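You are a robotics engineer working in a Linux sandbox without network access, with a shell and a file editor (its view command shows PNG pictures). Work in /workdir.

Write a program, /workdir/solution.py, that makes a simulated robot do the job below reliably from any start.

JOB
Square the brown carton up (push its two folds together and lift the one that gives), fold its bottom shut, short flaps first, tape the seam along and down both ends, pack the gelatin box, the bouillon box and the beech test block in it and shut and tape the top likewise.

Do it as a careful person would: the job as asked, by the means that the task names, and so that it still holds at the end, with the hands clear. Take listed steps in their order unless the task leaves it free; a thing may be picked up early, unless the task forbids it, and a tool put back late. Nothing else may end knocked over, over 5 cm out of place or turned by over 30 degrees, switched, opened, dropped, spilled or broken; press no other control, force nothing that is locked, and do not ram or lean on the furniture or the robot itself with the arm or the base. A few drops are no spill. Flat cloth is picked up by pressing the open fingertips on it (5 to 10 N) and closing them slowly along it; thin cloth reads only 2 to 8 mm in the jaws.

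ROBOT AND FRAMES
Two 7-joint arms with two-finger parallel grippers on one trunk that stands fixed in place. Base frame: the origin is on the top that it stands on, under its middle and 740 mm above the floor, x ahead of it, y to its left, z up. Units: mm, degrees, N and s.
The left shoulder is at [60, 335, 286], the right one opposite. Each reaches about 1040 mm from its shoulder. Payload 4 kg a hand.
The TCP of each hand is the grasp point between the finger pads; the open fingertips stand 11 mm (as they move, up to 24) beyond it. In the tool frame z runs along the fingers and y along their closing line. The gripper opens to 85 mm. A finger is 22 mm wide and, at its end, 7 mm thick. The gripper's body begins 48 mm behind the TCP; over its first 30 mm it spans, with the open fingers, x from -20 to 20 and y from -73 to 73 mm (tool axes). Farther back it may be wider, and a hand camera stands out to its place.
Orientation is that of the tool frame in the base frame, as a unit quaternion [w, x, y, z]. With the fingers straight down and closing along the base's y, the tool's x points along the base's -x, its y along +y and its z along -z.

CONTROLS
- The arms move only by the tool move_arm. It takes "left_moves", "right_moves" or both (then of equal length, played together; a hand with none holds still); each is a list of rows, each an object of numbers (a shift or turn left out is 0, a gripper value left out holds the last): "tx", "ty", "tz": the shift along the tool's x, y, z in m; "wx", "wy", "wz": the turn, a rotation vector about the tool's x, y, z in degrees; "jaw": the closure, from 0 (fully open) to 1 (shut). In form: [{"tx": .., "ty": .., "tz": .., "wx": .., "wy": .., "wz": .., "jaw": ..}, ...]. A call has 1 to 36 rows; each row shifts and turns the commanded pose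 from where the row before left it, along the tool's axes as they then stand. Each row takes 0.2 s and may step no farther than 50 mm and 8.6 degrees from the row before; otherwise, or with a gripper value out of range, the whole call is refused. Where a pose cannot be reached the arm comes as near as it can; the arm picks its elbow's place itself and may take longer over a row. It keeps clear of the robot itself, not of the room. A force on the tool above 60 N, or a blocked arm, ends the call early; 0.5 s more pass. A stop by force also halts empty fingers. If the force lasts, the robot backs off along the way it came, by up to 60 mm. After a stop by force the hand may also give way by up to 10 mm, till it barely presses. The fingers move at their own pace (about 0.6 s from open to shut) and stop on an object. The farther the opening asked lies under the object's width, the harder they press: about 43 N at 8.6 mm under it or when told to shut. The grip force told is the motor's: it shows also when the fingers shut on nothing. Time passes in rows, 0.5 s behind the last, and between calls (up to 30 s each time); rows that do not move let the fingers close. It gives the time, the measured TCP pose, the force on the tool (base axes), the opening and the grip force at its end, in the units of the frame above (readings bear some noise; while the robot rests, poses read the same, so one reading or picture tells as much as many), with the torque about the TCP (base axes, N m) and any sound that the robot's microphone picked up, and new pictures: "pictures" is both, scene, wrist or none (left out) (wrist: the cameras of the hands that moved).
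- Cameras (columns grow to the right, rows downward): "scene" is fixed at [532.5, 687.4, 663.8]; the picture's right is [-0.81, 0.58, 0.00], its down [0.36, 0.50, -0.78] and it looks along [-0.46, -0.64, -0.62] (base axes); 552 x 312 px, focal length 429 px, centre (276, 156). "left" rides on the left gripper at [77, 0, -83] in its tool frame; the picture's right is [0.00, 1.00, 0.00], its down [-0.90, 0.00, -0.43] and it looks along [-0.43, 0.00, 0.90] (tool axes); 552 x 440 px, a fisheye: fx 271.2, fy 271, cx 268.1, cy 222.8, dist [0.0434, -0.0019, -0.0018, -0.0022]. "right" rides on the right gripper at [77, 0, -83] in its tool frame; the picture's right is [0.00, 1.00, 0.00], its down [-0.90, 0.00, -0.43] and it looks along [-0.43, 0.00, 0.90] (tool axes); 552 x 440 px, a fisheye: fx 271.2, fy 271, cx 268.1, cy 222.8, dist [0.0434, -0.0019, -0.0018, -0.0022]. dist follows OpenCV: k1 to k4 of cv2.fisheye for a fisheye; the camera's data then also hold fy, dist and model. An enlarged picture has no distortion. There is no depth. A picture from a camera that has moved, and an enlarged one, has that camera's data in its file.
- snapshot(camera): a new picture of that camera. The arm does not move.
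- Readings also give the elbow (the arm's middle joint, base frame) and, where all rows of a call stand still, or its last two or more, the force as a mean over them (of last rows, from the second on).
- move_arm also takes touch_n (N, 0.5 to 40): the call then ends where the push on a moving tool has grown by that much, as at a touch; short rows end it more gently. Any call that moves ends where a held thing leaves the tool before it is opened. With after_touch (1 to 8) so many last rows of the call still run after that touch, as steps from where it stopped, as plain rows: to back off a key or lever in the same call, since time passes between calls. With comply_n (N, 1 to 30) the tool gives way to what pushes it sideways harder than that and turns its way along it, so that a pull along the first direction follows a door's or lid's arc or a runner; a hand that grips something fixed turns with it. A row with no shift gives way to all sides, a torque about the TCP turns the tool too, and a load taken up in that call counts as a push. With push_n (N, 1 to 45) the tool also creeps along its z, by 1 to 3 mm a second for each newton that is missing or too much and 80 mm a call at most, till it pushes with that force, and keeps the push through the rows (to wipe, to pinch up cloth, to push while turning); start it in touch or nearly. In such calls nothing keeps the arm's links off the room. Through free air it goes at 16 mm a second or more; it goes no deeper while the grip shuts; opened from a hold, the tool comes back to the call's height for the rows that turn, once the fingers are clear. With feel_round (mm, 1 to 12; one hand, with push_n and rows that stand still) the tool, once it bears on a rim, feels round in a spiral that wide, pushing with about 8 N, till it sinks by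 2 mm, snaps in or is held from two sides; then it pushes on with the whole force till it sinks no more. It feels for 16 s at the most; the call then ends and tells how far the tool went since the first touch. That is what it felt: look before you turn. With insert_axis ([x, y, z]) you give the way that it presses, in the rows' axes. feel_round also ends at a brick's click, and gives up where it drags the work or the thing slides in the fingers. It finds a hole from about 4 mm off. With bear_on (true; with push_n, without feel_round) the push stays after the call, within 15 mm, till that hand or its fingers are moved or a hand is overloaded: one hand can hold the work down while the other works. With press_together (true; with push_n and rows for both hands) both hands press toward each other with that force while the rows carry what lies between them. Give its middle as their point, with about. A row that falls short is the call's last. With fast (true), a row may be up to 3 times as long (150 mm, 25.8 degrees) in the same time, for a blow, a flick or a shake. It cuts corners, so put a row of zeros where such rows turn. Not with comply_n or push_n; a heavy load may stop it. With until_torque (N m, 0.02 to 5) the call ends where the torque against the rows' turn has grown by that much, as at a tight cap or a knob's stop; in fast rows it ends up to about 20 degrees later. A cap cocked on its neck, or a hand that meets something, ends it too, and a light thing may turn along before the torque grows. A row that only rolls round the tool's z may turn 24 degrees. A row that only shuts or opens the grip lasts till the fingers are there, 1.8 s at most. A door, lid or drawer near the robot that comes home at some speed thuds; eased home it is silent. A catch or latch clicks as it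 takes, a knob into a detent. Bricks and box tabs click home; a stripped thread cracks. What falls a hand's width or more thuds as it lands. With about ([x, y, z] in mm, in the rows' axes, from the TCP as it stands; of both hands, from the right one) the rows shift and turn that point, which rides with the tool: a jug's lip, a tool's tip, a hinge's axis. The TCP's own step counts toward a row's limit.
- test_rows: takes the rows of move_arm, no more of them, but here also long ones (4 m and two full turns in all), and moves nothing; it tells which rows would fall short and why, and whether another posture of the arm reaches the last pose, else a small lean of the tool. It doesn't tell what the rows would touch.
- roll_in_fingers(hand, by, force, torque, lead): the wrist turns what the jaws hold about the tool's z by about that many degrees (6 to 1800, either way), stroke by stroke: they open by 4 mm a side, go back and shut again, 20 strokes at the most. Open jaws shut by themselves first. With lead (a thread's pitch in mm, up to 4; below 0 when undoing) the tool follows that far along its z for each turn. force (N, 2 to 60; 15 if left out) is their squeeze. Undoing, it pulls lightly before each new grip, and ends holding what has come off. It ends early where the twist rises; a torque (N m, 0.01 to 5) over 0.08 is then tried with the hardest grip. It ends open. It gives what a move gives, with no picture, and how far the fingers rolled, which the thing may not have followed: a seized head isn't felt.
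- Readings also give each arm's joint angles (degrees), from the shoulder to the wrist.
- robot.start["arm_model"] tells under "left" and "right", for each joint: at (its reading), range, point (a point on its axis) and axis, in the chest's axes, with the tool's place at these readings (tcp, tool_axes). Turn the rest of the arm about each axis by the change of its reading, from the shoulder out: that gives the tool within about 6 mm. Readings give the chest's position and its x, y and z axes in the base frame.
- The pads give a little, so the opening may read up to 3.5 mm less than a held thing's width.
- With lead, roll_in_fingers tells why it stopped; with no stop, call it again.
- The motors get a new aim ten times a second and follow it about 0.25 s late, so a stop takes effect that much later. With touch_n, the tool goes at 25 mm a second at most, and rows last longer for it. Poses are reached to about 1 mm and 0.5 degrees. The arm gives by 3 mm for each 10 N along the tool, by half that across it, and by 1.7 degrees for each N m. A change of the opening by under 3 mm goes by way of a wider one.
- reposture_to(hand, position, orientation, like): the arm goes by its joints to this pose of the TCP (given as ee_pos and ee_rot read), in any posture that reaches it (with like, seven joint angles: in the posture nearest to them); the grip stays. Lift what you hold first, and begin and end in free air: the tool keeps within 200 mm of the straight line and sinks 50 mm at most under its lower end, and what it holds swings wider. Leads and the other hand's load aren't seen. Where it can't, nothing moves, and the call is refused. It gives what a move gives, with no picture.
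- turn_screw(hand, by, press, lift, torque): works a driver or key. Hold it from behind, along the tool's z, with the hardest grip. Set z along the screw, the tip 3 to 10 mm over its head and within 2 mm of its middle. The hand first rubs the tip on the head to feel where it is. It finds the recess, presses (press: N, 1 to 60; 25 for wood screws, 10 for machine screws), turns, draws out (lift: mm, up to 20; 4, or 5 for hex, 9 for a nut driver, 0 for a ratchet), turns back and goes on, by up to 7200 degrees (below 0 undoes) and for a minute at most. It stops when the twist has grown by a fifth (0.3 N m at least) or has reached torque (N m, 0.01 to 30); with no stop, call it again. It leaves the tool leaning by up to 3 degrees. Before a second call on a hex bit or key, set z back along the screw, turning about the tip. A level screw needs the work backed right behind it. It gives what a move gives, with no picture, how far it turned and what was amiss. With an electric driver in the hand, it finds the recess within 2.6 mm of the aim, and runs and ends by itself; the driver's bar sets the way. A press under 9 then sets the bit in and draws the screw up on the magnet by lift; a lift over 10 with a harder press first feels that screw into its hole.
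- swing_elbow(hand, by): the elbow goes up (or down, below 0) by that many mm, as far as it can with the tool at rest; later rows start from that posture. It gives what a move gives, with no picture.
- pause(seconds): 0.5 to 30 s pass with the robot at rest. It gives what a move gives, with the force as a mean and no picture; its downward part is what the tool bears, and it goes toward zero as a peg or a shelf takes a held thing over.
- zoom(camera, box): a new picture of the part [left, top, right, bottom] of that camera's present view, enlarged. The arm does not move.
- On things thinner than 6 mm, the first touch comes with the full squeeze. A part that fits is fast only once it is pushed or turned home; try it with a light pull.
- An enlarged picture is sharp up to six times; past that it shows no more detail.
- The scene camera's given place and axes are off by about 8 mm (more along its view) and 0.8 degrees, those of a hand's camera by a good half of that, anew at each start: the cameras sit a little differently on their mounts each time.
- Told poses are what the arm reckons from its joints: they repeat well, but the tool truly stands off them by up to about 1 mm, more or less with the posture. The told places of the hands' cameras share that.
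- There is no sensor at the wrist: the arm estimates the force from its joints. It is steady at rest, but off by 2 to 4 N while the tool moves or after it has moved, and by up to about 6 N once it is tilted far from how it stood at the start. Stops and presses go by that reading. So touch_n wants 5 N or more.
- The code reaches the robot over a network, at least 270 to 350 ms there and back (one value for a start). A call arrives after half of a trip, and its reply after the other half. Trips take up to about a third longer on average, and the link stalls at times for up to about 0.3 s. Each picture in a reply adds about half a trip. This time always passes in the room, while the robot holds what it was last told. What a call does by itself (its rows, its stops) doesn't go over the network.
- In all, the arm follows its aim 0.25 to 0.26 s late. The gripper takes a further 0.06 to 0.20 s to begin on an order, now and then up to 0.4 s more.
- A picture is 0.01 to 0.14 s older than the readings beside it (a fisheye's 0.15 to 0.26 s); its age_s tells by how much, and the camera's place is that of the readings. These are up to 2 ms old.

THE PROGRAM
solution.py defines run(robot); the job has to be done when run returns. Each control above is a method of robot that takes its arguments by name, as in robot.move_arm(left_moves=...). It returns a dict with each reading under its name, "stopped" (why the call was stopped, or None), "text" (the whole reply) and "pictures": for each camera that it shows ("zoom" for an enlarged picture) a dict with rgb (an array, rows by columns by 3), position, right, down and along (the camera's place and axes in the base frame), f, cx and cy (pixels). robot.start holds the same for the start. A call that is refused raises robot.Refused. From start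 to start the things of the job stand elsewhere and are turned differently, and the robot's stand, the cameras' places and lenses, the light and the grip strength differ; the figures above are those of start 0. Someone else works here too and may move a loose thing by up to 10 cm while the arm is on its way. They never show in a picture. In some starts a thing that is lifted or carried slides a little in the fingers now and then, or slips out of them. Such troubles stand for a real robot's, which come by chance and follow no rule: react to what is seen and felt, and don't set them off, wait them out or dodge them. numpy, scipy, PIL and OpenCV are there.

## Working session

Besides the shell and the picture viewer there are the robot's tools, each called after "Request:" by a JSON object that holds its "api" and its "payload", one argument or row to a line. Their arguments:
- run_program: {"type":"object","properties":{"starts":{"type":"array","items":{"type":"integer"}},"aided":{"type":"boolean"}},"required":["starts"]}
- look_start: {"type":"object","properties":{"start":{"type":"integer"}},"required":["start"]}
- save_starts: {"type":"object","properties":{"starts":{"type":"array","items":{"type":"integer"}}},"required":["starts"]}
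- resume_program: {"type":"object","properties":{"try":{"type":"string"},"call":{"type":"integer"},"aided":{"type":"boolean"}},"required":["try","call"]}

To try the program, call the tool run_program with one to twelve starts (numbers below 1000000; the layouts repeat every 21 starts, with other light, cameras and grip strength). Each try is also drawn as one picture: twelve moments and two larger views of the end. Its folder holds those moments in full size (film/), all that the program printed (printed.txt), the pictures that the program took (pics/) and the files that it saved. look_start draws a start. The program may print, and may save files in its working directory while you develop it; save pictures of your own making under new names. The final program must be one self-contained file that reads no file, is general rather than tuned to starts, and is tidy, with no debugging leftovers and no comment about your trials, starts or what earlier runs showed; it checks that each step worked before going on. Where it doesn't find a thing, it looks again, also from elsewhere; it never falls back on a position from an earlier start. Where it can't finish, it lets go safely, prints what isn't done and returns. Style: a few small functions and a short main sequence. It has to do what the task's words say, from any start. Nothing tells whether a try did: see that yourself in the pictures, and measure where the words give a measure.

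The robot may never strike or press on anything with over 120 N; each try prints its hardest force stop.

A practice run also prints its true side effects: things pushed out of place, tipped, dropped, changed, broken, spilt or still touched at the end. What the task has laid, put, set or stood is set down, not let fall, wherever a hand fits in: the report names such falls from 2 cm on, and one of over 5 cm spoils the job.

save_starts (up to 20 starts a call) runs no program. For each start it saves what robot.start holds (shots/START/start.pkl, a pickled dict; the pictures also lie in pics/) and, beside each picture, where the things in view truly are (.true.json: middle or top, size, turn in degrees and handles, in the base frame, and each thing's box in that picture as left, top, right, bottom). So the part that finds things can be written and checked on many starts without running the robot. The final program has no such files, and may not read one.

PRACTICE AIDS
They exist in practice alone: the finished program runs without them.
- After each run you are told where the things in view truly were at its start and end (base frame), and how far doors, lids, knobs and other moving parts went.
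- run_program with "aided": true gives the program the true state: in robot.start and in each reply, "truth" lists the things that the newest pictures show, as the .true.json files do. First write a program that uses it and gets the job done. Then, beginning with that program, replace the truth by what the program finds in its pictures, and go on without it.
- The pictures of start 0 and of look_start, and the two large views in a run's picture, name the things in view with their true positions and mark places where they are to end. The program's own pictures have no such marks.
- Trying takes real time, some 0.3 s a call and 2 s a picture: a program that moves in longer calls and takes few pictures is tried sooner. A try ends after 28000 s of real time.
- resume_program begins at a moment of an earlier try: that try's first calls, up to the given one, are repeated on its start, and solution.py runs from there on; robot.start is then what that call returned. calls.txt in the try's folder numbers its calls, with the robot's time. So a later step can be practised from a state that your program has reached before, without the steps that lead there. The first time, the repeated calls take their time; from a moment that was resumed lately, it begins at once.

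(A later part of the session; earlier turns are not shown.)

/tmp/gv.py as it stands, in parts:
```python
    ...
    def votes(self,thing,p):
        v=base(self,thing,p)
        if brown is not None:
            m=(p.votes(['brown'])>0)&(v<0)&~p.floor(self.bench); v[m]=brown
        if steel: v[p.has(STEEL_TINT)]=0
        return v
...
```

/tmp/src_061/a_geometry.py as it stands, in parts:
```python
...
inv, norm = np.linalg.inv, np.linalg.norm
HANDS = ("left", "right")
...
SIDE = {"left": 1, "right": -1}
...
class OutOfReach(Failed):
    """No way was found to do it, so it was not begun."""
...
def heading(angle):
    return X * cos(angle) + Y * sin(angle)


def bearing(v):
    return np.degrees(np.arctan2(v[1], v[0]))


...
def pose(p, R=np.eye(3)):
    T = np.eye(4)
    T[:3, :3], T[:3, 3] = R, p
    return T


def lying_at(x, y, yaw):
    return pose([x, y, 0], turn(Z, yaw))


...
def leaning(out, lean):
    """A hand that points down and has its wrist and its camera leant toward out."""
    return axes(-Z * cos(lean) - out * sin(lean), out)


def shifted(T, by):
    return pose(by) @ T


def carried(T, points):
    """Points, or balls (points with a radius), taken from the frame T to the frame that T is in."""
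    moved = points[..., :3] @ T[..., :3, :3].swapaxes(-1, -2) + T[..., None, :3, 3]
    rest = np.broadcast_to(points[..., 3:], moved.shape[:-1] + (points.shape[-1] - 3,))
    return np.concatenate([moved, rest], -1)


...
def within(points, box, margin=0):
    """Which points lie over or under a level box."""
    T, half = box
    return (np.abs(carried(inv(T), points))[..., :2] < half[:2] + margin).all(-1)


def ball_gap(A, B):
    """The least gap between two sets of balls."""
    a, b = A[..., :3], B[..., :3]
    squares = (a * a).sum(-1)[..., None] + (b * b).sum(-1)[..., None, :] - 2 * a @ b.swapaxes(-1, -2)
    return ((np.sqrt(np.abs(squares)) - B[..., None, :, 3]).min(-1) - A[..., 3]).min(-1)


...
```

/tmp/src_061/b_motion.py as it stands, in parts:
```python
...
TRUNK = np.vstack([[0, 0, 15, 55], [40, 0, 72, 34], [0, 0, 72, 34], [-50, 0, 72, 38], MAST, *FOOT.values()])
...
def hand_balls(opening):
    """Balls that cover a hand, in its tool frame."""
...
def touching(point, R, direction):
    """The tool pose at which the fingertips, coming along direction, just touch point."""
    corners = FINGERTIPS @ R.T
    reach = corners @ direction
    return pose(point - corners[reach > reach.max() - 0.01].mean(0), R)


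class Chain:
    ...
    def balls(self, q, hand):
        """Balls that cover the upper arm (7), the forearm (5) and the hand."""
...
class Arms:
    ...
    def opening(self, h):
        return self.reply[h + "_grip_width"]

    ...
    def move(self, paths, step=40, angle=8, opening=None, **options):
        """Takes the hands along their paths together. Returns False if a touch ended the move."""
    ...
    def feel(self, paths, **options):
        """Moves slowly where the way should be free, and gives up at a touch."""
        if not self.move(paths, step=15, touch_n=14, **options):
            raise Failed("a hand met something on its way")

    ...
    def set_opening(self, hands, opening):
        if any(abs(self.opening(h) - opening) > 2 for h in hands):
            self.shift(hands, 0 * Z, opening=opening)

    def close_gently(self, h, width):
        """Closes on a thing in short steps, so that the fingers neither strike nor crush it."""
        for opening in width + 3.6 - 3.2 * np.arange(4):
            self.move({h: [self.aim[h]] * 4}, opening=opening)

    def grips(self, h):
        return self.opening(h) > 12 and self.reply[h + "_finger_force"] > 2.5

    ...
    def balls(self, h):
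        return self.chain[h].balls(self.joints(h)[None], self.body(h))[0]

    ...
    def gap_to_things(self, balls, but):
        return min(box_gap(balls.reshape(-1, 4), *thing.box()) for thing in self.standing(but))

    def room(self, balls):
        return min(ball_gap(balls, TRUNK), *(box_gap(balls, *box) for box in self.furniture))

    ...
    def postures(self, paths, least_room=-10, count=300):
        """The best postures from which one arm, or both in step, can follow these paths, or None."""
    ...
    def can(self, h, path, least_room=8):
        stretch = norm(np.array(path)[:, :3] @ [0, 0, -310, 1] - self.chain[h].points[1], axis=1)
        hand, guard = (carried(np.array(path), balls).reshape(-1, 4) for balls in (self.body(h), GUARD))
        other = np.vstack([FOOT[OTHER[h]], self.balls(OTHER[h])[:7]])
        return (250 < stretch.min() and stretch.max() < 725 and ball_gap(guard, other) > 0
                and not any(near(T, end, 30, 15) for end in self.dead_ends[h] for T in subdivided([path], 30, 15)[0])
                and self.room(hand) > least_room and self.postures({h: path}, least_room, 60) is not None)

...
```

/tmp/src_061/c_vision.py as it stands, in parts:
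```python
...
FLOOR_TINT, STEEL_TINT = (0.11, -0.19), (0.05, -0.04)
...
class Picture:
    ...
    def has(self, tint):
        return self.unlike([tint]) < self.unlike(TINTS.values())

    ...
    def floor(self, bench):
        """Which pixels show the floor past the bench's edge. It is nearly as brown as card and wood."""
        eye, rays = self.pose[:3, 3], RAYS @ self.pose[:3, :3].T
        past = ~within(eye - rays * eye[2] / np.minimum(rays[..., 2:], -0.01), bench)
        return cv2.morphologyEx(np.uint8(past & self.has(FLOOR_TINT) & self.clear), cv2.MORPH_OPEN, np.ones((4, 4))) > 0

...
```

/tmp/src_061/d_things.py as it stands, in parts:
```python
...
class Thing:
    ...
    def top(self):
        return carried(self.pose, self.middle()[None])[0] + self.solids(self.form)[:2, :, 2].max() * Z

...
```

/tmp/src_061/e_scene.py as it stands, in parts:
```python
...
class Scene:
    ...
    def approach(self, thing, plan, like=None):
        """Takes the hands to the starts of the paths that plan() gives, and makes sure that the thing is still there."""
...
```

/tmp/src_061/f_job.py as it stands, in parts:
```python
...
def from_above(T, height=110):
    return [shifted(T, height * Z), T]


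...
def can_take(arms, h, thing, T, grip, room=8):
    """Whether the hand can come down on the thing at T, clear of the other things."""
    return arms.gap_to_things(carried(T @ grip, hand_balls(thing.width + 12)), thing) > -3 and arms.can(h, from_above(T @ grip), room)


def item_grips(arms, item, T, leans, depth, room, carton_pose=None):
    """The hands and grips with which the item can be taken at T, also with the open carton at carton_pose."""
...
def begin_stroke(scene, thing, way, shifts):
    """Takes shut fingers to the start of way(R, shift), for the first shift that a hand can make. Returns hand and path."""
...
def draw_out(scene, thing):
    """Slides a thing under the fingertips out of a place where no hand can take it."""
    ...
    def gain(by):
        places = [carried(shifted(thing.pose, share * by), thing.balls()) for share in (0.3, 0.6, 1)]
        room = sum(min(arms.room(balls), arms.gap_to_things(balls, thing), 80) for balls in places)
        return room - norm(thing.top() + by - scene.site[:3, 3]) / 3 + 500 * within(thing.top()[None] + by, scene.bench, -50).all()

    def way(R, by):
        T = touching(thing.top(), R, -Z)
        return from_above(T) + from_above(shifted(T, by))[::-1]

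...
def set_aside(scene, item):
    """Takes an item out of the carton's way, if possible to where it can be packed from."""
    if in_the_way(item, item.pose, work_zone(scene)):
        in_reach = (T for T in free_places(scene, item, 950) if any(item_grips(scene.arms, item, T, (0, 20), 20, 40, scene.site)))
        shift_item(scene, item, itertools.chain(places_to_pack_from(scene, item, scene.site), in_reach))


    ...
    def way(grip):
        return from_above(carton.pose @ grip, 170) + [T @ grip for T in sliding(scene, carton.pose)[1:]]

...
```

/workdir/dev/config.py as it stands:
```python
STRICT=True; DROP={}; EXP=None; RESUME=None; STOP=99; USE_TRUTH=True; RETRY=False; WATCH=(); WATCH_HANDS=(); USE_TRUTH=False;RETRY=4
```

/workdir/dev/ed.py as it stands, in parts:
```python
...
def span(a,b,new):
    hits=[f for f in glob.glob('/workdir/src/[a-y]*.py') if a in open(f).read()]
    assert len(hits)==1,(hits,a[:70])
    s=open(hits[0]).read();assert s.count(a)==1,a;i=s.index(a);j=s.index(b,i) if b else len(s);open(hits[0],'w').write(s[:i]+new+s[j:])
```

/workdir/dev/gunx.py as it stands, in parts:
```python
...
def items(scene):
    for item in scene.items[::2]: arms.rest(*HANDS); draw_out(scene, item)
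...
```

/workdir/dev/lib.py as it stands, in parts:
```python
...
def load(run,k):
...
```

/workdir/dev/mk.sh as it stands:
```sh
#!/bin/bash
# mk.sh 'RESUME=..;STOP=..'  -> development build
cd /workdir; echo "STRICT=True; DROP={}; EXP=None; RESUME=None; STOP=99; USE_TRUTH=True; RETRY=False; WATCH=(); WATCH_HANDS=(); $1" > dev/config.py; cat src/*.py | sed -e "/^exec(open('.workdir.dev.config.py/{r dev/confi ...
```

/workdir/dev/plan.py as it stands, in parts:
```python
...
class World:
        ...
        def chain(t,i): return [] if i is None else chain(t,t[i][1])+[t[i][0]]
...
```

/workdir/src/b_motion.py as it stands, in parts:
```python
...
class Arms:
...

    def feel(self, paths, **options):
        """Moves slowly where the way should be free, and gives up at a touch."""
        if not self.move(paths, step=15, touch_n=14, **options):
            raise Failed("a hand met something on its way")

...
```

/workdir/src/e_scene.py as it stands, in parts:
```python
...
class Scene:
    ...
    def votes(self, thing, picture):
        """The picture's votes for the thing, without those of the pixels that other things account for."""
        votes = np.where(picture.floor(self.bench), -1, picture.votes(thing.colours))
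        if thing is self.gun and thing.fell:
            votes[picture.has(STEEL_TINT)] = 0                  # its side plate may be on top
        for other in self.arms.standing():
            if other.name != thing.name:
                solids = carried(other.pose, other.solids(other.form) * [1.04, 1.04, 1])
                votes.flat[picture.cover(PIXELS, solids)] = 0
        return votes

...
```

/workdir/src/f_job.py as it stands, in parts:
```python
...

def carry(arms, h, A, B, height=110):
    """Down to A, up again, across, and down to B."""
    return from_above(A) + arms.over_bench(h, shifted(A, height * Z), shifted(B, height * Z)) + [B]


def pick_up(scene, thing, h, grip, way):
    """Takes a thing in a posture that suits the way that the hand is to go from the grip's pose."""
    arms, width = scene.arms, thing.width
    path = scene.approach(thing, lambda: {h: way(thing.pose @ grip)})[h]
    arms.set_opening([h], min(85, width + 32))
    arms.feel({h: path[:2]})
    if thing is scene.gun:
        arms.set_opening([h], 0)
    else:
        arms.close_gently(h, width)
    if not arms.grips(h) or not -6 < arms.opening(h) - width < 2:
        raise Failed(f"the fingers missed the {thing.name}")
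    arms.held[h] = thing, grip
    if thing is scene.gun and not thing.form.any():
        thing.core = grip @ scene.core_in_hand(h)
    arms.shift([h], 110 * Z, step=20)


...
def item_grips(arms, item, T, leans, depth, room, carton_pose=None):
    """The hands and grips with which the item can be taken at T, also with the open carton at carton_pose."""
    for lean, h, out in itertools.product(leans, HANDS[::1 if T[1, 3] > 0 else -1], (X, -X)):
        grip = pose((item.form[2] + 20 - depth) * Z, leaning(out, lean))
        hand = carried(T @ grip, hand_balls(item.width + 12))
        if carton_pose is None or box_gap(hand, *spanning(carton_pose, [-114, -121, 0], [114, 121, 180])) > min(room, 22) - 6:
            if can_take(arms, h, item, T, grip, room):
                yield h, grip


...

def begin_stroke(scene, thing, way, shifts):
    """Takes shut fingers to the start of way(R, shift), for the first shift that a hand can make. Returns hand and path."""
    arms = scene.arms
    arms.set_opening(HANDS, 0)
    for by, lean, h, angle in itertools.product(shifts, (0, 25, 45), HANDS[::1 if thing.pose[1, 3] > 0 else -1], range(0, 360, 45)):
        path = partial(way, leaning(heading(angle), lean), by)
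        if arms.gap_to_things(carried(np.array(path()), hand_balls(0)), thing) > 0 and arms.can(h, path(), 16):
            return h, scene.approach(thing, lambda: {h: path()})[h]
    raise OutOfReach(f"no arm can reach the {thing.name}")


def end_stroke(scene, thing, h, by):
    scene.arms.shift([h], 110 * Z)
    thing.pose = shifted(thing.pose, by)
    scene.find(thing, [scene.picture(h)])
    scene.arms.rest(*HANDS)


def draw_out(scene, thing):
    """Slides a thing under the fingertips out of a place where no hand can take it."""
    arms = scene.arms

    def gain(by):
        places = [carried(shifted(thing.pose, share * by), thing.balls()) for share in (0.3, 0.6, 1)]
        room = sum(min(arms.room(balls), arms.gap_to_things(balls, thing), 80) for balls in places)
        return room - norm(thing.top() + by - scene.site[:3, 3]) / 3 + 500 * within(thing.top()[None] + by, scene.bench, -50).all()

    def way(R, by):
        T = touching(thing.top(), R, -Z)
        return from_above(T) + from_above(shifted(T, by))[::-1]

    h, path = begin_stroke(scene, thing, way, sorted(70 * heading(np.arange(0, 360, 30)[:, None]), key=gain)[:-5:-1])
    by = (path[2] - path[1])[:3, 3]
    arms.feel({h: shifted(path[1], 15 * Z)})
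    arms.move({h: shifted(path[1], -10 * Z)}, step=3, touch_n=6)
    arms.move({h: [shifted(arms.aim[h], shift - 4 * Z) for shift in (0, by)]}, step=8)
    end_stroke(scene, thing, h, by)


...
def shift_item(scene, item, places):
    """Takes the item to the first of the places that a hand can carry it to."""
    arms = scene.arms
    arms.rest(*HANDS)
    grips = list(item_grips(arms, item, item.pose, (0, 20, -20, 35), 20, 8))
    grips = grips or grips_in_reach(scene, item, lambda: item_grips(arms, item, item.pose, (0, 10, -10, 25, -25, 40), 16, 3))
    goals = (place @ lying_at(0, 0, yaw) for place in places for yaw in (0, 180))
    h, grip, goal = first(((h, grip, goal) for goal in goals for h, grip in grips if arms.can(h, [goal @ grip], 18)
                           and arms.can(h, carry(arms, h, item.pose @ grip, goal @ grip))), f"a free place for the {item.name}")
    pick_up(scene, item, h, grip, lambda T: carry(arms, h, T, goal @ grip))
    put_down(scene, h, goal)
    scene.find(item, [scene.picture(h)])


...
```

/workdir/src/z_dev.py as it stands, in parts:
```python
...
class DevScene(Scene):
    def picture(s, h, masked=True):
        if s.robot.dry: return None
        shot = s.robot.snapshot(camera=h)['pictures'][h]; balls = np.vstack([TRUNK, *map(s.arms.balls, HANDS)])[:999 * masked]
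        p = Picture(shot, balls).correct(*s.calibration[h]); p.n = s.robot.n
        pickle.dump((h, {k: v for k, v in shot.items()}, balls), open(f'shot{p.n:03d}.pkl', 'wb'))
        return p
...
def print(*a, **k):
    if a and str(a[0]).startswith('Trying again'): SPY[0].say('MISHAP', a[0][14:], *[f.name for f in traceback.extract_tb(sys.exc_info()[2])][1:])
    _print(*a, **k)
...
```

```bash
cd /workdir && sed -n 1,45p src/b_motion.py; grep -n 'def leaning' -A8 src/*.py; grep -n 'def touching' -A8 src/*.py; dev/lg.sh 061_start59 13 | grep -v '^see carton\|^see tape\|see beech\|see bouillon' | head -20; grep 'see gel' runs/061_start59/log.txt | head -3 | cut -c1-150; cat dev/marg.py; ls runs/061_start59/film
```

```text
# ---------------------------------------------------------------- arms

FOOT = {h: np.array([[60, 330 * SIDE[h], z, 50.0] for z in range(25, 250, 50)]) for h in HANDS}
MAST = [[(80 - z) / 8 - back, 0, z, 24 if z < 850 else 160]
        for z in range(110, 1100, 40) for back in (0, 45) if z > 7 * back]
TRUNK = np.vstack([[0, 0, 15, 55], [40, 0, 72, 34], [0, 0, 72, 34], [-50, 0, 72, 38], MAST, *FOOT.values()])
GUARD = np.array([[-60, 0, -110, 54.0]])         # the robot keeps this ball at a hand's back off the other arm
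FINGERTIPS = np.array([[x, y, 23.7] for x in (11, -11) for y in (5, -5)])


def hand_balls(opening):
    """Balls that cover a hand, in its tool frame."""
    y, s = opening / 2 + 6, opening / 85
    half = np.array([[0, y, 12 - 13 * s, 11], [0, y + 8, -18 - 13 * s, 17],
                     [0, 42 + 12 * s, -62 - 5 * s, 20], [57, 26, -152, 24]])
    body = [[0, 0, -72, 25], [0, 0, -120, 42], [-40, 0, -100, 22], [80, 0, -100, 20],
            [0, 0, -170, 40], [0, 0, -215, 40], [0, 0, -260, 48]]
    return np.vstack([half, half * [1, -1, 1, 1], body])


def touching(point, R, direction):
    """The tool pose at which the fingertips, coming along direction, just touch point."""
    corners = FINGERTIPS @ R.T
    reach = corners @ direction
    return pose(point - corners[reach > reach.max() - 0.01].mean(0), R)


class Chain:
    """Kinematics of one arm, for many postures at once."""

    def __init__(self, model, chest):
        self.zero = np.array(model["at"])
        self.low, self.high = np.array(model["range"], float).T
        self.low[3] += 10                                       # the robot refuses a straight elbow
        self.points, self.axes = np.array(model["point"]) + chest, unit(model["axis"])
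        tool_axes = np.array(model["tool_axes"])
        self.tool = pose(model["tcp"] + chest, axes(tool_axes[2], tool_axes[0]))
        self.cross = np.array([np.cross(np.eye(3), axis) for axis in self.axes])

    def forward(self, q):
        """Tool poses, joint points and joint axes."""
        angle = (q - self.zero).T[..., None, None]
        cross, points = self.cross[:, None], self.points[:, None, :, None]
        M = np.tile(np.eye(4), (7, len(q), 1, 1))
        M[..., :3, :3] += sin(angle) * cross + (1 - cos(angle)) * (cross @ cross)
src/a_geometry.py:77:def leaning(out, lean):
src/a_geometry.py-78-    """A hand that points down and has its wrist and its camera leant toward out."""
src/a_geometry.py-79-    return axes(-Z * cos(lean) - out * sin(lean), out)
src/a_geometry.py-80-
src/a_geometry.py-81-
src/a_geometry.py-82-def shifted(T, by):
src/a_geometry.py-83-    return pose(by) @ T
src/a_geometry.py-84-
src/a_geometry.py-85-
--
src/e_scene.py:29:def leaning_board(T, left, right, front):
src/e_scene.py-30-    return spanning(T @ pose(front * Y, turn(X, -22)), [left, 0, 0], [right, 250, 305])
src/e_scene.py-31-
src/e_scene.py-32-
src/e_scene.py-33-class Scene:
src/e_scene.py-34-    """Knows where the bench and the things are, and looks for them with the hands' cameras."""
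src/e_scene.py-35-
src/e_scene.py-36-    def __init__(self, robot):
src/e_scene.py-37-        self.robot, self.arms = robot, Arms(robot)
src/b_motion.py:21:def touching(point, R, direction):
src/b_motion.py-22-    """The tool pose at which the fingertips, coming along direction, just touch point."""
src/b_motion.py-23-    corners = FINGERTIPS @ R.T
src/b_motion.py-24-    reach = corners @ direction
src/b_motion.py-25-    return pose(point - corners[reach > reach.max() - 0.01].mean(0), R)
src/b_motion.py-26-
src/b_motion.py-27-
src/b_motion.py-28-class Chain:
src/b_motion.py-29-    """Kinematics of one arm, for many postures at once."""
STEP 13 pack the gelatin box: call 344 clock 1036 real 1410
 #347 t=1048 l[350.2 419.5 380.1] F[-1 -1 0] w=84.7/0 r[350. -420. 380.2] F[0 2 2] w=85.1/0
see gelatin box [351] q=[0.9, 0.0] at [0.5 -144.5] 135.0 [85. 54. 30.]
 #352 t=1070 l[-0.3 -144.1 36.2] F[-1 -1 1] w=84.7/0
 #353 t=1072 l[-0.1 -144.1 36.3] F[-1 -1 1] w=58.1/0
 #354 t=1074 l[-0.1 -144.1 36.3] F[-1 -1 1] w=54.7/0
 #355 t=1075 l[-0.1 -144.1 36.3] F[-1 -1 1] w=52.1/0
 #356 t=1077 l[-0.1 -144.1 36.3] F[-1 -1 1] w=47.9/0
MISHAP the fingers missed the gelatin box. pack pick_up
 #357 t=1078 l[-3.2 -140.1 65.6] F[-1 -2 0] w=47.9/0
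 #358 t=1080 r[349.9 -419.9 449.6] F[-1 0 0] w=85.1/0
 REFUSED left [93. 535. 631.] [-11. -45. -27. 142. -90. -95. -172.] 
 #362 t=1110 hop l[92 535 631] q=[10 -39 -25 142 89 115 8] off=209 [-11. -45. -27. 142. -90. -95. -172.]
 #365 t=1119 l[349.6 419.8 380.3] F[0 -1 1] w=85.1/0 r[349.8 -420. 380.3] F[0 1 2] w=85.1/0
see gelatin box [367, 369, 371, 373, 376, 378, 380, 382] q=[0.88, 0.0] at [-61. -68.] -45.0 [85. 54. 30.]
see gelatin box [367, 369, 371, 373, 376, 378, 380, 382] q=[0.88, 0.0] at [-61. -68.] -45.0 [85. 54. 30.]
 #384 t=1193 l[350. 419.9 379.9] F[0 -1 0] w=0.0/34 r[349.9 -419.7 380.1] F[1 2 0] w=0.0/35
MISHAP no arm can reach the gelatin box. pack shift_item grips_in_reach draw_out begin_stroke
 #385 t=1195 l[350. 419.9 379.9] F[0 -1 0] w=12.2/0
 #386 t=1197 l[349.6 420. 450.4] F[0 -2 0] w=12.2/0
see gelatin box [4, 6, 8, 10, 13, 15, 17, 19] ok=True q=[0.88, 0.01] 2.3s at [  97. -120.] -146.3 [85. 54. 30.]
see gelatin box [23] ok=True q=[0.88, 0.0] 0.1s at [  99. -120.] -147.3 [85. 54. 30.]
see gelatin box [36] ok=True q=[0.89, 0.0] 0.1s at [   0.5 -144.5] 135.0 [85. 54. 30.]
"""marg.py RUN FROM TO [python]: dry run; tells small joint play / room of each worked path, and how held things travel"""
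import sys;sys.path.insert(0,'/workdir/dev')
import dry2
from dry2 import *
OUT=[];TR={}
def who():
    f=sys._getframe(2)
    while f.f_code.co_name in('reach','approach','best_postures','picture_from','<listcomp>','bp'): f=f.f_back
    g=f
    while g and 'scene' not in g.f_locals: g=g.f_back
    return f"{g.f_locals['scene'].step}{f.f_code.co_name[:4]}"
def culprit(s,h,r):
    B=s.chain[h].balls(r,s.body(h));c=[]
    for i in range(1,B.shape[1]):
        b=B[:,i:i+1];c+=[(box_gap(b,*x).min(),f'F{k}@{i}') for k,x in enumerate(s.furniture)]
        if i>2: c+=[(ball_gap(b,TRUNK).min(),f'T@{i}')]
        if i<12: c+=[(box_gap(b,*t.box()).min(),f'{t.name[:3]}@{i}') for t in s.standing()]+[((b[...,2]-b[...,3]).min(),'top')]
    return min(c+[(ball_gap(B[:,11:],B[:,:4]).min(),'self'),(ball_gap(B[:,12:24],B[:,4:9]).min(),'self2')])[1]
_bp=Arms.best_postures
def bp(s,paths):
    q=_bp(s,paths)
    for h,path in paths.items():
        ch=s.chain[h];r=ch.follow(subdivided([path],40,10)[0],q[h][None])
        if not len(r): OUT.append(f'{who()}.{h[0]}:lost'); continue
        P=np.minimum(r[0]-ch.low,ch.high-r[0]).min(0);room=s.clearance(h,r[0],True,True).min()
        if P.min()<1 or room<6: OUT.append(f'{who()}.{h[0]}:'+''.join(f'j{j+1}' for j in range(7) if P[j]<1)+f'r{room:.0f}'+culprit(s,h,r[0])*int(room<6))
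    return q
Arms.best_postures=bp
_hop=Arms.hop
def hop(s,h,T,q):
    if h in s.held:
        t=TR.setdefault('t',[0,0,0]);t[0]=max(t[0],T[2,3]);t[1]+=1.1+np.abs(q-s.joints(h)).max()/21
    return _hop(s,h,T,q)
Arms.hop=hop
_put=dry2.put_down
def put(scene,h,goal,*a):
    t,g=scene.arms.held[h];_put(scene,h,goal,*a);z,sec,_=TR.pop('t')
    if t is scene.gun or z>270 or sec>12: OUT.append(f"[{scene.step}{t.name[:3]} {h[0]}{np.degrees(np.arccos(-g[2,2])):.0f} z{z:.0f} {sec:.0f}s]")
dry2.put_down=put
_restore=dry2.restore
def restore(spy,st):
    sc=_restore(spy,st)
    if st['n']<45: sc.site,sc.flat_place=sites(sc)
    exec(' '.join(sys.argv[4:]),globals(),dict(sc=sc));return sc
def sites(sc):
    c=copy(sc);c.map_bench=c.find_all=lambda p:0;c.take_stock([]);return c.site,c.flat_place
dry2.restore=restore
d=sys.argv[1];k=int(sys.argv[2]);st=pickle.load(open(f'/workdir/runs/{d}/state{k:02d}.pkl','rb'));print(d[-7:],*sys.argv[4:],end=' ')
run(Dry(st['start'],st['reply']),(d,k),int(sys.argv[3]))
print('  ',*OUT,*[f'near{k[0]}{k[1]}-{k[2]}:{v}' for k,v in dry2.NEAR.items() if v<8])
00_0s.png
01_44s.png
02_97s.png
03_155s.png
04_233s.png
05_331s.png
06_420s.png
07_584s.png
08_814s.png
09_1009s.png
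10_1191s.png
11_1380s.png
```

```bash
cd /workdir && python3 - <<'E'
import sys; sys.path.insert(0,'dev'); from ed import *
sub('''        if thing is self.gun and thing.fell:
            votes[picture.has(STEEL_TINT)] = 0                  # its side plate may be on top
''','''        if thing is self.gun and thing.fell:
            votes[picture.has(STEEL_TINT)] = 0                  # its side plate may be on top
''')
sub('''        votes = np.where(picture.floor(self.bench), -1, picture.votes(thing.colours))
''','''        votes = picture.votes(thing.colours)
        if thing is self.gun:
            votes[picture.votes(["brown"]) > 0] = 0             # sheen pales the tape
        votes[picture.floor(self.bench)] = -1
''')
sub('''    arms.feel({h: path[:2]})
    if thing is scene.gun:
        arms.set_opening([h], 0)
    else:
        arms.close_gently(h, width)
    if not arms.grips(h) or not -6 < arms.opening(h) - width < 2:''','''    if thing is scene.gun:
        arms.feel({h: path[:2]})
        arms.set_opening([h], 0)
    else:
        arms.feel({h: [path[0], shifted(path[1], 21 * Z)]})
        arms.feel({h: path[1]}, step=1.5, force=7)
        arms.close_gently(h, width)
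    if not arms.grips(h) or abs(arms.opening(h) - width) > 6:''')
sub('''    def feel(self, paths, **options):
        """Moves slowly where the way should be free, and gives up at a touch."""
        if not self.move(paths, step=15, touch_n=14, **options):''','''    def feel(self, paths, step=15, force=14, **options):
        """Moves slowly where the way should be free, and gives up at a touch."""
        if not self.move(paths, step, touch_n=force, **options):''')
sub('''if arms.can(h, [goal @ grip], 18)
''','''if can_take(arms, h, item, goal, grip, 18)
''')
E
grep -n 'arms.feel(.*=' src/*.py; ls -d runs/061* | tr '\n' ' '
cat > dev/reachmap.py <<'E'
"""reachmap.py RUN STEP x0 x1 y0 y1 step: g = gripped, s = stroked, X = out of reach"""
exec(open('/workdir/dev/lib.py').read())
run,k=sys.argv[1],int(sys.argv[2]); x0,x1,y0,y1,d=map(int,sys.argv[3:8])
sc=load(run,k); a=sc.arms; it=sc.items[0]; a.things=[sc.carton,sc.gun,it]; rs=np.random.RandomState(1)
for h in HANDS:
    T=pose([350,420*SIDE[h],380],leaning(heading(45*SIDE[h]),0)); a.reply[h+'_joint angles']=a.postures({h:[T]})[h]; a.aim[h]=T
class Found(Exception): pass
def stop(*x): raise Found
sc.approach=stop
def so(hs,o):
    for h in hs: a.reply[h+'_grip_width']=o
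a.set_opening=so
print(run,'y from',y1,'to',y0)
for x in range(x1,x0-1,-d):
    row=''
    for y in range(y1,y0-1,-d):
        it.pose=lying_at(x,y,rs.uniform(0,180)); b=carried(it.pose,it.balls()); so(HANDS,85)
        if not within(it.top()[None],sc.bench,-25).all(): row+=' '; continue
        if min(a.room(b),a.gap_to_things(b,it))<-12: row+='#'; continue
        if any(item_grips(a,it,it.pose,(0,20,-20,35),20,8)) or any(item_grips(a,it,it.pose,(0,10,-10,25,-25,40),16,3)): row+='.'; continue
        try: draw_out(sc,it)
        except Found: row+='s'
        except OutOfReach: row+='X'
    print(f'{x:5d}',' '.join(row))
E
export OMP_NUM_THREADS=1; time (python3 dev/reachmap.py 061_start59 13 -280 400 -400 400 40 > /tmp/m1 & python3 dev/reachmap.py 061_start57 13 -280 400 -400 400 40 > /tmp/m2; wait); paste /tmp/m1 /tmp/m2
```

```text
src/f_job.py:31:        arms.feel({h: path[1]}, step=1.5, force=7)
runs/061_start20 runs/061_start21 runs/061_start41 runs/061_start52 runs/061_start53 runs/061_start54 runs/061_start55 runs/061_start57 runs/061_start59 runs/061_start60 runs/061_start61 runs/061_start65 061_start59 y from 400 to -400	061_start57 y from 400 to -400
  400                     . . . . .            	  400                                          
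  360                   # # # # # # #          	  360                                          
  320                 s # # # # # # # #        	  320                                          
  280               . s # # # # # # # # .      	  280 . . . . . . . . s # # # # # # # # . . .  
  240             . . # # # # # # # # # . .    	  240 . . . . . . . . # # # # # # # # # . . .  
  200           . . . . # # # # # # # s s . .  	  200 . . . . . . . . . # # # # # # # s s . .  
  160         . . . . . # # # # # # # s s . . .	  160 # . . s . . . . . # # # # # # # s s . .  
  120       # . . . . . # # # # # # # X # # # s	  120 # # # # . . . . . # # # # # # # # # # #  
   80   # # # # . . . . # # X s # # # # # # # #	   80 # # # # # . . . . # # # # # # # # # # #  
   40 # # # # s . . . # # # # # . . X # # # # X	   40 # # # # s . . . # # # # # . . s # # # #  
    0 s # # # . . . . # # # # # . . . X # # # X	    0 # # # # . . . . # # # # # . . . s # # #  
  -40 . . . . . . . . # # # # # . . . . X X X X	  -40 # X . . . . . . # # # # # . . . . . . .  
  -80 . . . . . . . . . # # X X # # X . . . X X	  -80 . . . . . . . . . # # X s . . . . . . .  
 -120 . . . . . . . . . . s # # # # # # . s X  	 -120 s # # # s # # # # # # s s . . . . . . .  
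 -160 s . . . . . . . . . # # # # # # # . #    	 -160 # # # # # # # # # # # # # . . . . . . .  
 -200 # # . . . . . . . # # # # # # # # #      	 -200 # # # # # # # # # # # # # . . . . . . .  
 -240 # # # . . . . . # # # # # # # # #        	 -240 # # # # # # # # # # # # s . . . . . . .  
 -280 # # # s . . . # # # # # # # # #          	 -280 # # # # # # # # # # # # s . . . . . . .  
real	0m10.296s
user	0m18.301s
sys	0m0.124s
```

```bash
cd /workdir && python3 - <<'E'
import sys; sys.path.insert(0,'dev'); from ed import *
sub('''sorted(70 * heading(np.arange(0, 360, 30)[:, None]), key=gain)[:-5:-1])''','''[by for by in shifts if gain(by) > gain(0 * Z) - 40])''')
sub('''    h, path = begin_stroke(scene, thing, way, [by for''','''    shifts = sorted(70 * heading(np.arange(0, 360, 30)[:, None]), key=gain, reverse=True)
    h, path = begin_stroke(scene, thing, way, [by for''')
sub('''itertools.product(shifts, (0, 25, 45), HANDS[::1 if thing.pose[1, 3] > 0 else -1], range(0, 360, 45)):''','''itertools.product(shifts, (0, 20, 35, 50), HANDS[::1 if thing.pose[1, 3] > 0 else -1], range(0, 360, 30)):''')
sub('''        return from_above(T) + from_above(shifted(T, by))[::-1]''','''        return from_above(T) + from_above(shifted(T, by))[::-1]''')
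E
export OMP_NUM_THREADS=1; time (python3 dev/reachmap.py 061_start59 13 -200 200 -400 400 40 > /tmp/m1 & python3 dev/reachmap.py 061_start57 13 -200 200 -400 400 40 > /tmp/m2; wait); paste /tmp/m1 /tmp/m2; cat > /tmp/t.py <<'E'
exec(open('/workdir/dev/lib.py').read())
sc=load('061_start59',13); a=sc.arms; it=sc.items[0]; it.pose=lying_at(-61,-68,-45)
for h in HANDS: a.reply[h+'_grip_width']=0
print([ (T[:3,3].round(),bearing(T[:3,0]).round(),hf.round()) for T,hf in a.furniture[-1:]])
for h in HANDS:
  for lean in (20,35,50,65):
    row=[]
    for ang in range(0,360,30):
        T=touching(it.top(),leaning(heading(ang),lean),-Z); path=from_above(T); hand=carried(np.array(path),hand_balls(0)).reshape(-1,4)
        st=norm(np.array(path)[:,:3]@[0,0,-310,1]-a.chain[h].points[1],axis=1)
        row.append('T' if ball_gap(hand,TRUNK)<5 else 'F' if a.room(hand)<5 else 'c' if a.gap_to_things(hand,it)<0 else 's' if st.min()<250 or st.max()>725 else 'OK' if a.can(h,path,16) else 'ok' if a.can(h,path,3) else 'a')
    print(h,lean,*row)
E
python3 /tmp/t.py
```

```text
061_start59 y from 400 to -400	061_start57 y from 400 to -400
  200           . . . # # # # # # # # # . . .  	  200 . . . . . . . . # # # # # # # # # . . .  
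  160         . . . . s # # # # # # # # s . . .	  160 s s . . . . . . s # # # # # # # # s . .  
  120       s . . . . s # # # # # # # # X # # #	  120 # # # s . . . . s # # # # # # # # X # #  
   80   # # # # . . . . # # X # # s # X # # # #	   80 # # # # # . . . s # # # # # # # s # # #  
   40 # # # # . . . . # # # # # . . . X # # # X	   40 # # # # . . . . # # # # # . . . s # # #  
    0 # # # s . . . . # # # # X . . . . # # # X	    0 # # # X . . . . # # # # X . . . . # # #  
  -40 . . . . . . . . # # # # X s s . . s X X X	  -40 # s s . . . . . # # # # s . . . . . . .  
  -80 . . . . . . . . . X X # X # # # . . s X X	  -80 s . . . . . . . . X X # s . . . . . . .  
 -120 . . . . . . . . . s . # # # # # X . . s  	 -120 s s # # s # s # # # # s . . . . . . . .  
 -160 . . . . . . . . . . # # # # # # # X X    	 -160 # # # # # # # # # # # # # . . . . . . .  
 -200 # # . . . . . . . # # # # # # # # #      	 -200 # # # # # # # # # # # # s . . . . . . .  
[(array([-360.,  -86.,   95.]), np.float64(134.0), array([234., 125., 152.]))]
left 20 T T T T T T T F F ok ok T
left 35 T T T T T T T F F ok a ok
left 50 T T T T T T F F F F T c
left 65 T T T T T T F F F F T c
right 20 T T T T T T T F F s s T
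right 35 T T T T T T T F F s s s
right 50 T T T T T T F F F F T c
right 65 T T T T T T F F F F T c
real	0m16.189s
user	0m27.145s
sys	0m0.111s
```

View /workdir/runs/061_start59/film/11_1380s.png

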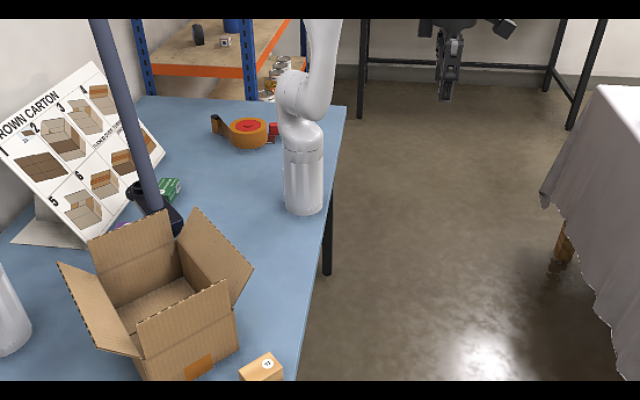

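```bash
cd /workdir && python3 - <<'E'
import sys; sys.path.insert(0,'dev'); from ed import *
span('def begin_stroke','def end_stroke','''def begin_stroke(scene, thing, way, shifts):
    """Takes shut fingers to the start of way(R, shift), for the first shift that a hand can make. Returns hand and path."""
    arms = scene.arms
    arms.set_opening(HANDS, 0)
    for room, by, lean, h, angle in itertools.product((16, 4), shifts, (0, 20, 35, 50), nearer_first(thing.pose), range(0, 360, 30)):
        path = partial(way, leaning(heading(angle), lean), by)
        if arms.gap_to_things(carried(np.array(path()), hand_balls(0)), thing) > 0 and arms.can(h, path(), room):
            return h, scene.approach(thing, lambda: {h: path()})[h]
    raise OutOfReach(f"no arm can reach the {thing.name}")


''')
sub('''itertools.product(leans, HANDS[::1 if T[1, 3] > 0 else -1], (X, -X))''','''itertools.product(leans, nearer_first(T), (X, -X))''')
sub('''def carry(arms''','''def nearer_first(T):
    return HANDS[::1 if T[1, 3] > 0 else -1]


def carry(arms''')
sub('''T = touching(thing.top(), R, -Z)''','''T = touching(thing.top() + by / 7, R, -Z)''')
E
export OMP_NUM_THREADS=1; time (python3 dev/reachmap.py 061_start59 13 -200 200 -400 400 40 > /tmp/m1 & python3 dev/reachmap.py 061_start57 13 -200 200 -400 400 40 > /tmp/m2; wait); paste /tmp/m1 /tmp/m2; dev/mk.sh ''; cat dev/mm.sh; dev/mm.sh <<'E'
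061_start59 13 14 sc.items[0].pose=lying_at\(-61,-68,-45\)
061_start41 15 16 sc.items[2].pose=lying_at\(388,-20,-175\)\;sc.step=15\;set_aside\(sc,sc.items[2]\)\;print\(sc.items[2].pose[:2,3]\)
E
```

```text
061_start59 y from 400 to -400	061_start57 y from 400 to -400
  200           . . . # # # # # # # # # . . .  	  200 . . . . . . . . # # # # # # # # # . . .  
  160         . . . . s # # # # # # # # s . . .	  160 s s . . . . . . s # # # # # # # # s . .  
  120       s . . . . s # # # # # # # # s # # #	  120 # # # s . . . . s # # # # # # # # s # #  
   80   # # # # . . . . # # s # # s # s # # # #	   80 # # # # # . . . s # # # # # # # s # # #  
   40 # # # # . . . . # # # # # . . . s # # # s	   40 # # # # . . . . # # # # # . . . s # # #  
    0 # # # s . . . . # # # # s . . . . # # # X	    0 # # # s . . . . # # # # s . . . . # # #  
  -40 . . . . . . . . # # # # s s s . . s X X s	  -40 # s s . . . . . # # # # s . . . . . . .  
  -80 . . . . . . . . . s X # s # # # . . s s s	  -80 s . . . . . . . . s X # s . . . . . . .  
 -120 . . . . . . . . . s . # # # # # X . . s  	 -120 s s # # s # s # # # # s . . . . . . . .  
 -160 . . . . . . . . . . # # # # # # # X s    	 -160 # # # # # # # # # # # # # . . . . . . .  
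 -200 # # . . . . . . . # # # # # # # # #      	 -200 # # # # # # # # # # # # s . . . . . . .  
#!/bin/bash
# mm.sh : reads lines "RUN FROM TO [python]" and runs marg.py on each
cd /workdir; export OMP_NUM_THREADS=1
xargs -d '\n' -P2 -I{} bash -c 'set -f; o=$(timeout 500 python3 dev/marg.py $0 2>&1 | grep -v -e WHY -e prefix -e "trunk other" | tr "\n" " "); echo "$o"' {} | sed -E 's/ +/ /g; s/reached 18 call [0-9]+ clock//; s/sc.site=lying_at//; s/real [0-9]+//'
start41 sc.items[2].pose=lying_at\(388,-20,-175\)\;sc.step=15\;set_aside\(sc,sc.items[2]\)\;print\(sc.items[2].pose[:2,3]\) Traceback (most recent call last): File "/workdir/dev/marg.py", line 49, in <module> run(Dry(st['start'],st['reply']),(d,k),int(sys.argv[3])) ~~~^^^^^^^^^^^^^^^^^^^^^^^^^^^^^^^^^^^^^^^^^^^^^^^^^^^^^ File "/workdir/src/z_dev.py", line 119, in run k0 = resume[1]; scene = restore(spy, pickle.load(open(glob.glob(f'/workdir/runs/{resume[0]}')[0] + f'/state{k0:02d}.pkl', 'rb'))) ~~~~~~~^^^^^^^^^^^^^^^^^^^^^^^^^^^^^^^^^^^^^^^^^^^^^^^^^^^^^^^^^^^^^^^^^^^^^^^^^^^^^^^^^^^^^^^^^^^^^^^^^^ File "/workdir/dev/marg.py", line 44, in restore exec(' '.join(sys.argv[4:]),globals(),dict(sc=sc));return sc ~~~~^^^^^^^^^^^^^^^^^^^^^^^^^^^^^^^^^^^^^^^^^^^^^^ File "<string>", line 1 sc.items[2].pose=lying_at\(388,-20,-175\)\;sc.step=15\;set_aside\(sc,sc.items[2]\)\;print\(sc.items[2].pose[:2,3]\) ^ SyntaxError: unexpected character after line continuation character 
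start59 sc.items[0].pose=lying_at\(-61,-68,-45\) Traceback (most recent call last): File "/workdir/dev/marg.py", line 49, in <module> run(Dry(st['start'],st['reply']),(d,k),int(sys.argv[3])) ~~~^^^^^^^^^^^^^^^^^^^^^^^^^^^^^^^^^^^^^^^^^^^^^^^^^^^^^ File "/workdir/src/z_dev.py", line 119, in run k0 = resume[1]; scene = restore(spy, pickle.load(open(glob.glob(f'/workdir/runs/{resume[0]}')[0] + f'/state{k0:02d}.pkl', 'rb'))) ~~~~~~~^^^^^^^^^^^^^^^^^^^^^^^^^^^^^^^^^^^^^^^^^^^^^^^^^^^^^^^^^^^^^^^^^^^^^^^^^^^^^^^^^^^^^^^^^^^^^^^^^^ File "/workdir/dev/marg.py", line 44, in restore exec(' '.join(sys.argv[4:]),globals(),dict(sc=sc));return sc ~~~~^^^^^^^^^^^^^^^^^^^^^^^^^^^^^^^^^^^^^^^^^^^^^^ File "<string>", line 1 sc.items[0].pose=lying_at\(-61,-68,-45\) ^ SyntaxError: unexpected character after line continuation character 
real	0m21.402s
user	0m32.755s
sys	0m0.134s
```

```bash
cd /workdir && dev/mm.sh <<'E' | cut -c1-600
061_start59 13 14 sc.items[0].pose=lying_at(-61,-68,-45)
061_start41 15 16 sc.items[2].pose=lying_at(388,-20,-175);sc.step=15;dry2.set_aside(sc,sc.items[2]);print(sc.items[2].pose[:2,3])
E
grep -h MISHAP runs/061*/log.txt | cut -c1-110 | sort | uniq -c | sort -rn; cat dev/taped.py | head -30
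```

```text
start59 sc.items[0].pose=lying_at(-61,-68,-45) FAILED 13 pack the gelatin box OutOfReach('no arm can reach the gelatin box') reached 13 call 348 clock 1046  
start41 sc.items[2].pose=lying_at(388,-20,-175);sc.step=15;dry2.set_aside(sc,sc.items[2]);print(sc.items[2].pose[:2,3]) [400. -96.] reached 16 call 459 clock 1429  [15bee r10 z268 12s] 
      3 MISHAP the fingers missed the tape gun. tape_seam draw_tape fetch_gun pick_up_gun pick_up
      2 MISHAP the tape gun is not where it was. tape_seam draw_tape fetch_gun pick_up_gun pick_up approach
      2 MISHAP the fingers missed the gelatin box. recover set_aside shift_item pick_up
      2 MISHAP the beech test block came down on something. recover set_aside shift_item put_down
      2 MISHAP no arm can reach the gelatin box. pack shift_item grips_in_reach draw_out begin_stroke
      1 MISHAP the tape gun left the fingers. tape_seam draw_tape reach travel <genexpr> glide hop reposture check_hol
      1 MISHAP the fingers missed the gelatin box. pack shift_item pick_up
      1 MISHAP the fingers missed the gelatin box. pack pick_up
      1 MISHAP the fingers missed the beech test block. set_aside shift_item pick_up
      1 MISHAP the bouillon box left the fingers. set_aside shift_item put_down reach travel <genexpr> glide hop repos
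      1 MISHAP the beech test block left the fingers. pack pick_up shift move check_hold
      1 MISHAP a move ended early (out of reach). pack pick_up feel move
      1 MISHAP a move ended early (out of reach). drag_into_place approach reach travel <genexpr> glide glide glide fe
      1 MISHAP a hand met something on its way. set_aside shift_item pick_up feel
exec(open('/workdir/dev/lib.py').read())
import os
ims=[]
for f in sorted(glob.glob('/workdir/runs/'+sys.argv[1]+'/taped*.pkl')):
    run=f.split('/')[3];n=int(os.path.basename(f)[5:-4]);c=Carton();c.pose,c.stance,end=pickle.load(open(f,'rb'));p=shot(run,n)
    ok=is_taped(c,p,end);print(run[-2:],n,end,ok,end='; ')
    if not ok:
        P=p.pixels(carried(c.pose,np.array([[end*x,y,z] for y in (-12,12,-40,40) for x,z in ((0,c.rim+3),(50,c.rim+3),(100,c.rim+3),(114,c.rim-14),(114,c.rim-30))],float)))
        m=P.mean(0).astype(int);im=cv2.resize(p.rgb[m[1]-65:m[1]+65,m[0]-65:m[0]+65],None,fx=3,fy=3,interpolation=cv2.INTER_CUBIC)
        for u in ((P-m+65.5)*3).astype(int): cv2.circle(im,tuple(map(int,u)),1,(0,0,255),-1)
        ims.append(im)
if ims: cv2.imwrite('/tmp/v.png',np.hstack(ims[:4])[...,::-1])
```

```bash
cd /workdir && sed -n '/^def square_up/,/^def on_flaps/p' src/f_job.py
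```

```text
def square_up(scene):
    """Pins a flap to the bench and takes the walls past upright, as they spring back."""
    arms, carton = scene.arms, scene.carton
    if carton.form[0] > 72:
        return
    (lifter, pinner), high = fold_hands(carton), partial(at_high_fold, carton)
    arms.set_opening(HANDS, 0)
    way = way_to_pin(arms, carton)
    paths = scene.approach(carton, lambda: {pinner: pinning(carton, *way),
                                            lifter: from_above(high(carton.form[0] - 6, -15), 90) + [high(55), high(88), high(135)]})
    arms.feel({h: path[:2] for h, path in paths.items()})
    arms.move({pinner: paths[pinner][2]}, step=3)
    arms.move({lifter: [high(a) for a in np.linspace(carton.form[0] - 6, 127, 20)]})
    arms.move({lifter: [high(a) for a in range(129, 144, 2)]}, touch_n=10)
    arms.move({lifter: [high(a) for a in np.linspace(128, 70, 9)] + [high(70, -20)]})
    arms.move({lifter: shifted(arms.aim[lifter], 60 * Z), pinner: paths[pinner][1]}, step=12)
    arms.move({pinner: paths[pinner][0]})
    carton.open_to(80)
    scene.look_at_carton()
    if carton.form[0] <= 72:
        raise Failed("the carton does not stay open")


def roll_over(scene, grasp, start, end, goal, stance):
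    """Holds the carton between both hands at grasp, rolls it about the line between them and sets it down at goal.

    start and end tell where the hands' cameras point: 0 is ahead, 90 up and 180 back.
    """
    arms, carton = scene.arms, scene.carton
    half = (LENGTH if abs(carton.pose[1, 0]) > 0.7 else WIDTH) / 2 + BOARD

    def hand(h, angle, gap):
        out, camera, lean = SIDE[h] * Y, X * cos(angle) + Z * sin(angle), 15 * cos(angle)
        R = axes(-out * cos(lean) - camera * sin(lean), camera)
        return pose(out * (half + gap + 11 * abs(sin(lean))) - 22.5 * R[:, 2], R)

    def plan():
        point, yaw = carried(carton.pose, grasp[None])[0], (bearing(carton.pose[:3, 0]) + 45) % 90 - 45
        frame = pose(point, turn(Z, yaw))
        corners = carried(inv(frame) @ carton.pose, carton.solids(carton.form).reshape(-1, 3))
        paths = {h: [frame @ hand(h, start, gap) for gap in (38, 10, -8)] for h in HANDS}
        for share in np.linspace(0, 1, max(abs(end - start) // 6, 8)):
            low = (corners @ turn(Y, (start - end) * share).T).min(0)
            x, y, _ = point + (goal - point) * share
            x = max(x + 55 * (start != end) * sin(180 * share) ** 0.7, 92 - low[0])
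            frame = pose([x, y, 12 - low[2]], turn(Z, yaw * (1 - share)))
            for h in HANDS:
                paths[h].append(frame @ hand(h, start + (end - start) * share, -8))
        return paths

    def check_squeeze():
        if (arms.give("left") - arms.give("right"))[1] < 6:
            raise Failed("the hands do not feel the carton between them")

    arms.set_opening(HANDS, 21)
    paths = scene.approach(carton, plan)
    arms.move({h: path[:2] for h, path in paths.items()})
    arms.move({h: path[2] for h, path in paths.items()}, step=4)
    check_squeeze()
    # The fingers keep opening a little, or the robot may take their give for a lost grip and stop squeezing.
    arms.move({h: path[3:] for h, path in paths.items()}, step=12, opening=24.3)
    check_squeeze()
    arms.shift(HANDS, -16 * Z, step=3, touch_n=7, opening=27.6)
    arms.move({h: shifted(arms.aim[h], 48 * SIDE[h] * Y) for h in HANDS}, step=6)
    centre = turn(Y, start - end) @ (carton.box()[0][:3, 3] - carried(carton.pose, grasp[None])[0]) + goal
    carton.pose = lying_at(*centre[:2], 90 * round(bearing(carton.pose[:3, 0]) / 90))
    form = carton.form if stance == carton.stance else np.array([90.0, 0, 0])
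    carton.stance, carton.form = stance, form
    scene.look_at_carton()
    if abs(carton.form[2] - form[2]) > 35:
        raise Failed("the carton does not stand with its open flaps up")


def stand_on_its_top(scene):
    if scene.carton.stance != "lying":
        return
    if scene.carton.pose[0, 1] < 0:
        roll_over(scene, np.array([0, 28, 102]), 0, 90, 232 * X, "inverted")
    else:
        roll_over(scene, np.array([0, 22, 114]), 90, 0, scene.site[:3, 3], "inverted")


def turn_upright(scene):
    if scene.carton.stance != "upright":
        roll_over(scene, 98 * Z, 180, 0, scene.site[:3, 3], "upright")


def off_site(scene):
    """How far the carton, whose two ends are alike, is shifted and turned from the site."""
    if apart(scene.carton.pose, scene.site)[1] > 110:
        scene.carton.pose = scene.carton.pose @ lying_at(0, 0, 180)
    return apart(scene.carton.pose, scene.site)


def slide_to_site(scene):
    """Takes the standing carton by a long flap and slides it round till it stands as the site does."""
    arms, carton = scene.arms, scene.carton

    def way(grip):
        return from_above(carton.pose @ grip, 70) + [
            shifted(between(carton.pose, scene.site, k / 10), 3 * (k < 10) * Z) @ grip for k in range(1, 11)]

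    for slack in (1, 1, 1.5):
        if np.less(off_site(scene), (12 * slack, 5 * slack)).all():
            return
        h = OTHER[scene.gun_hand]
        arms.rest(scene.gun_hand)
        arms.set_opening([h], 45)
        grips = [pose([0, 77 * side, carton.rim], turn(X, side * carton.form[2])) @ pose(63 * Z, leaning(out, 0))
                 for side in (-1, 1) for out in (X, -X)]
        grip = first((grip for grip in grips if arms.can(h, way(grip))), "the carton's flap")
        path = scene.approach(carton, lambda: {h: way(grip)})[h]
        arms.feel({h: path[:2]})
        arms.set_opening([h], 0)
        arms.move({h: path[2:]}, step=15, angle=5)
        arms.set_opening([h], 45)
        arms.shift([h], 70 * Z)
        carton.pose = scene.site
        scene.look_at_carton()
    raise Failed("the carton does not turn with the hand")


def bring_back_to_site(scene):
    """Lifts a standing carton that has strayed back between both hands, or else slides it by an open flap."""
    carton = scene.carton
    if carton.stance == "lying" or np.less(off_site(scene), (22, 8)).all():
        return
    with suppress(OutOfReach):
        if off_site(scene)[1] < 40:
            return roll_over(scene, min(98, carton.rim - 21) * Z, 0, 0, scene.site[:3, 3], carton.stance)
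    with suppress(OutOfReach):
        if carton.form[2] < 65:
            slide_to_site(scene)


# ---------------------------------------------------------------- flaps and tape

def on_flaps(scene, kind, angles, inside=False):
```

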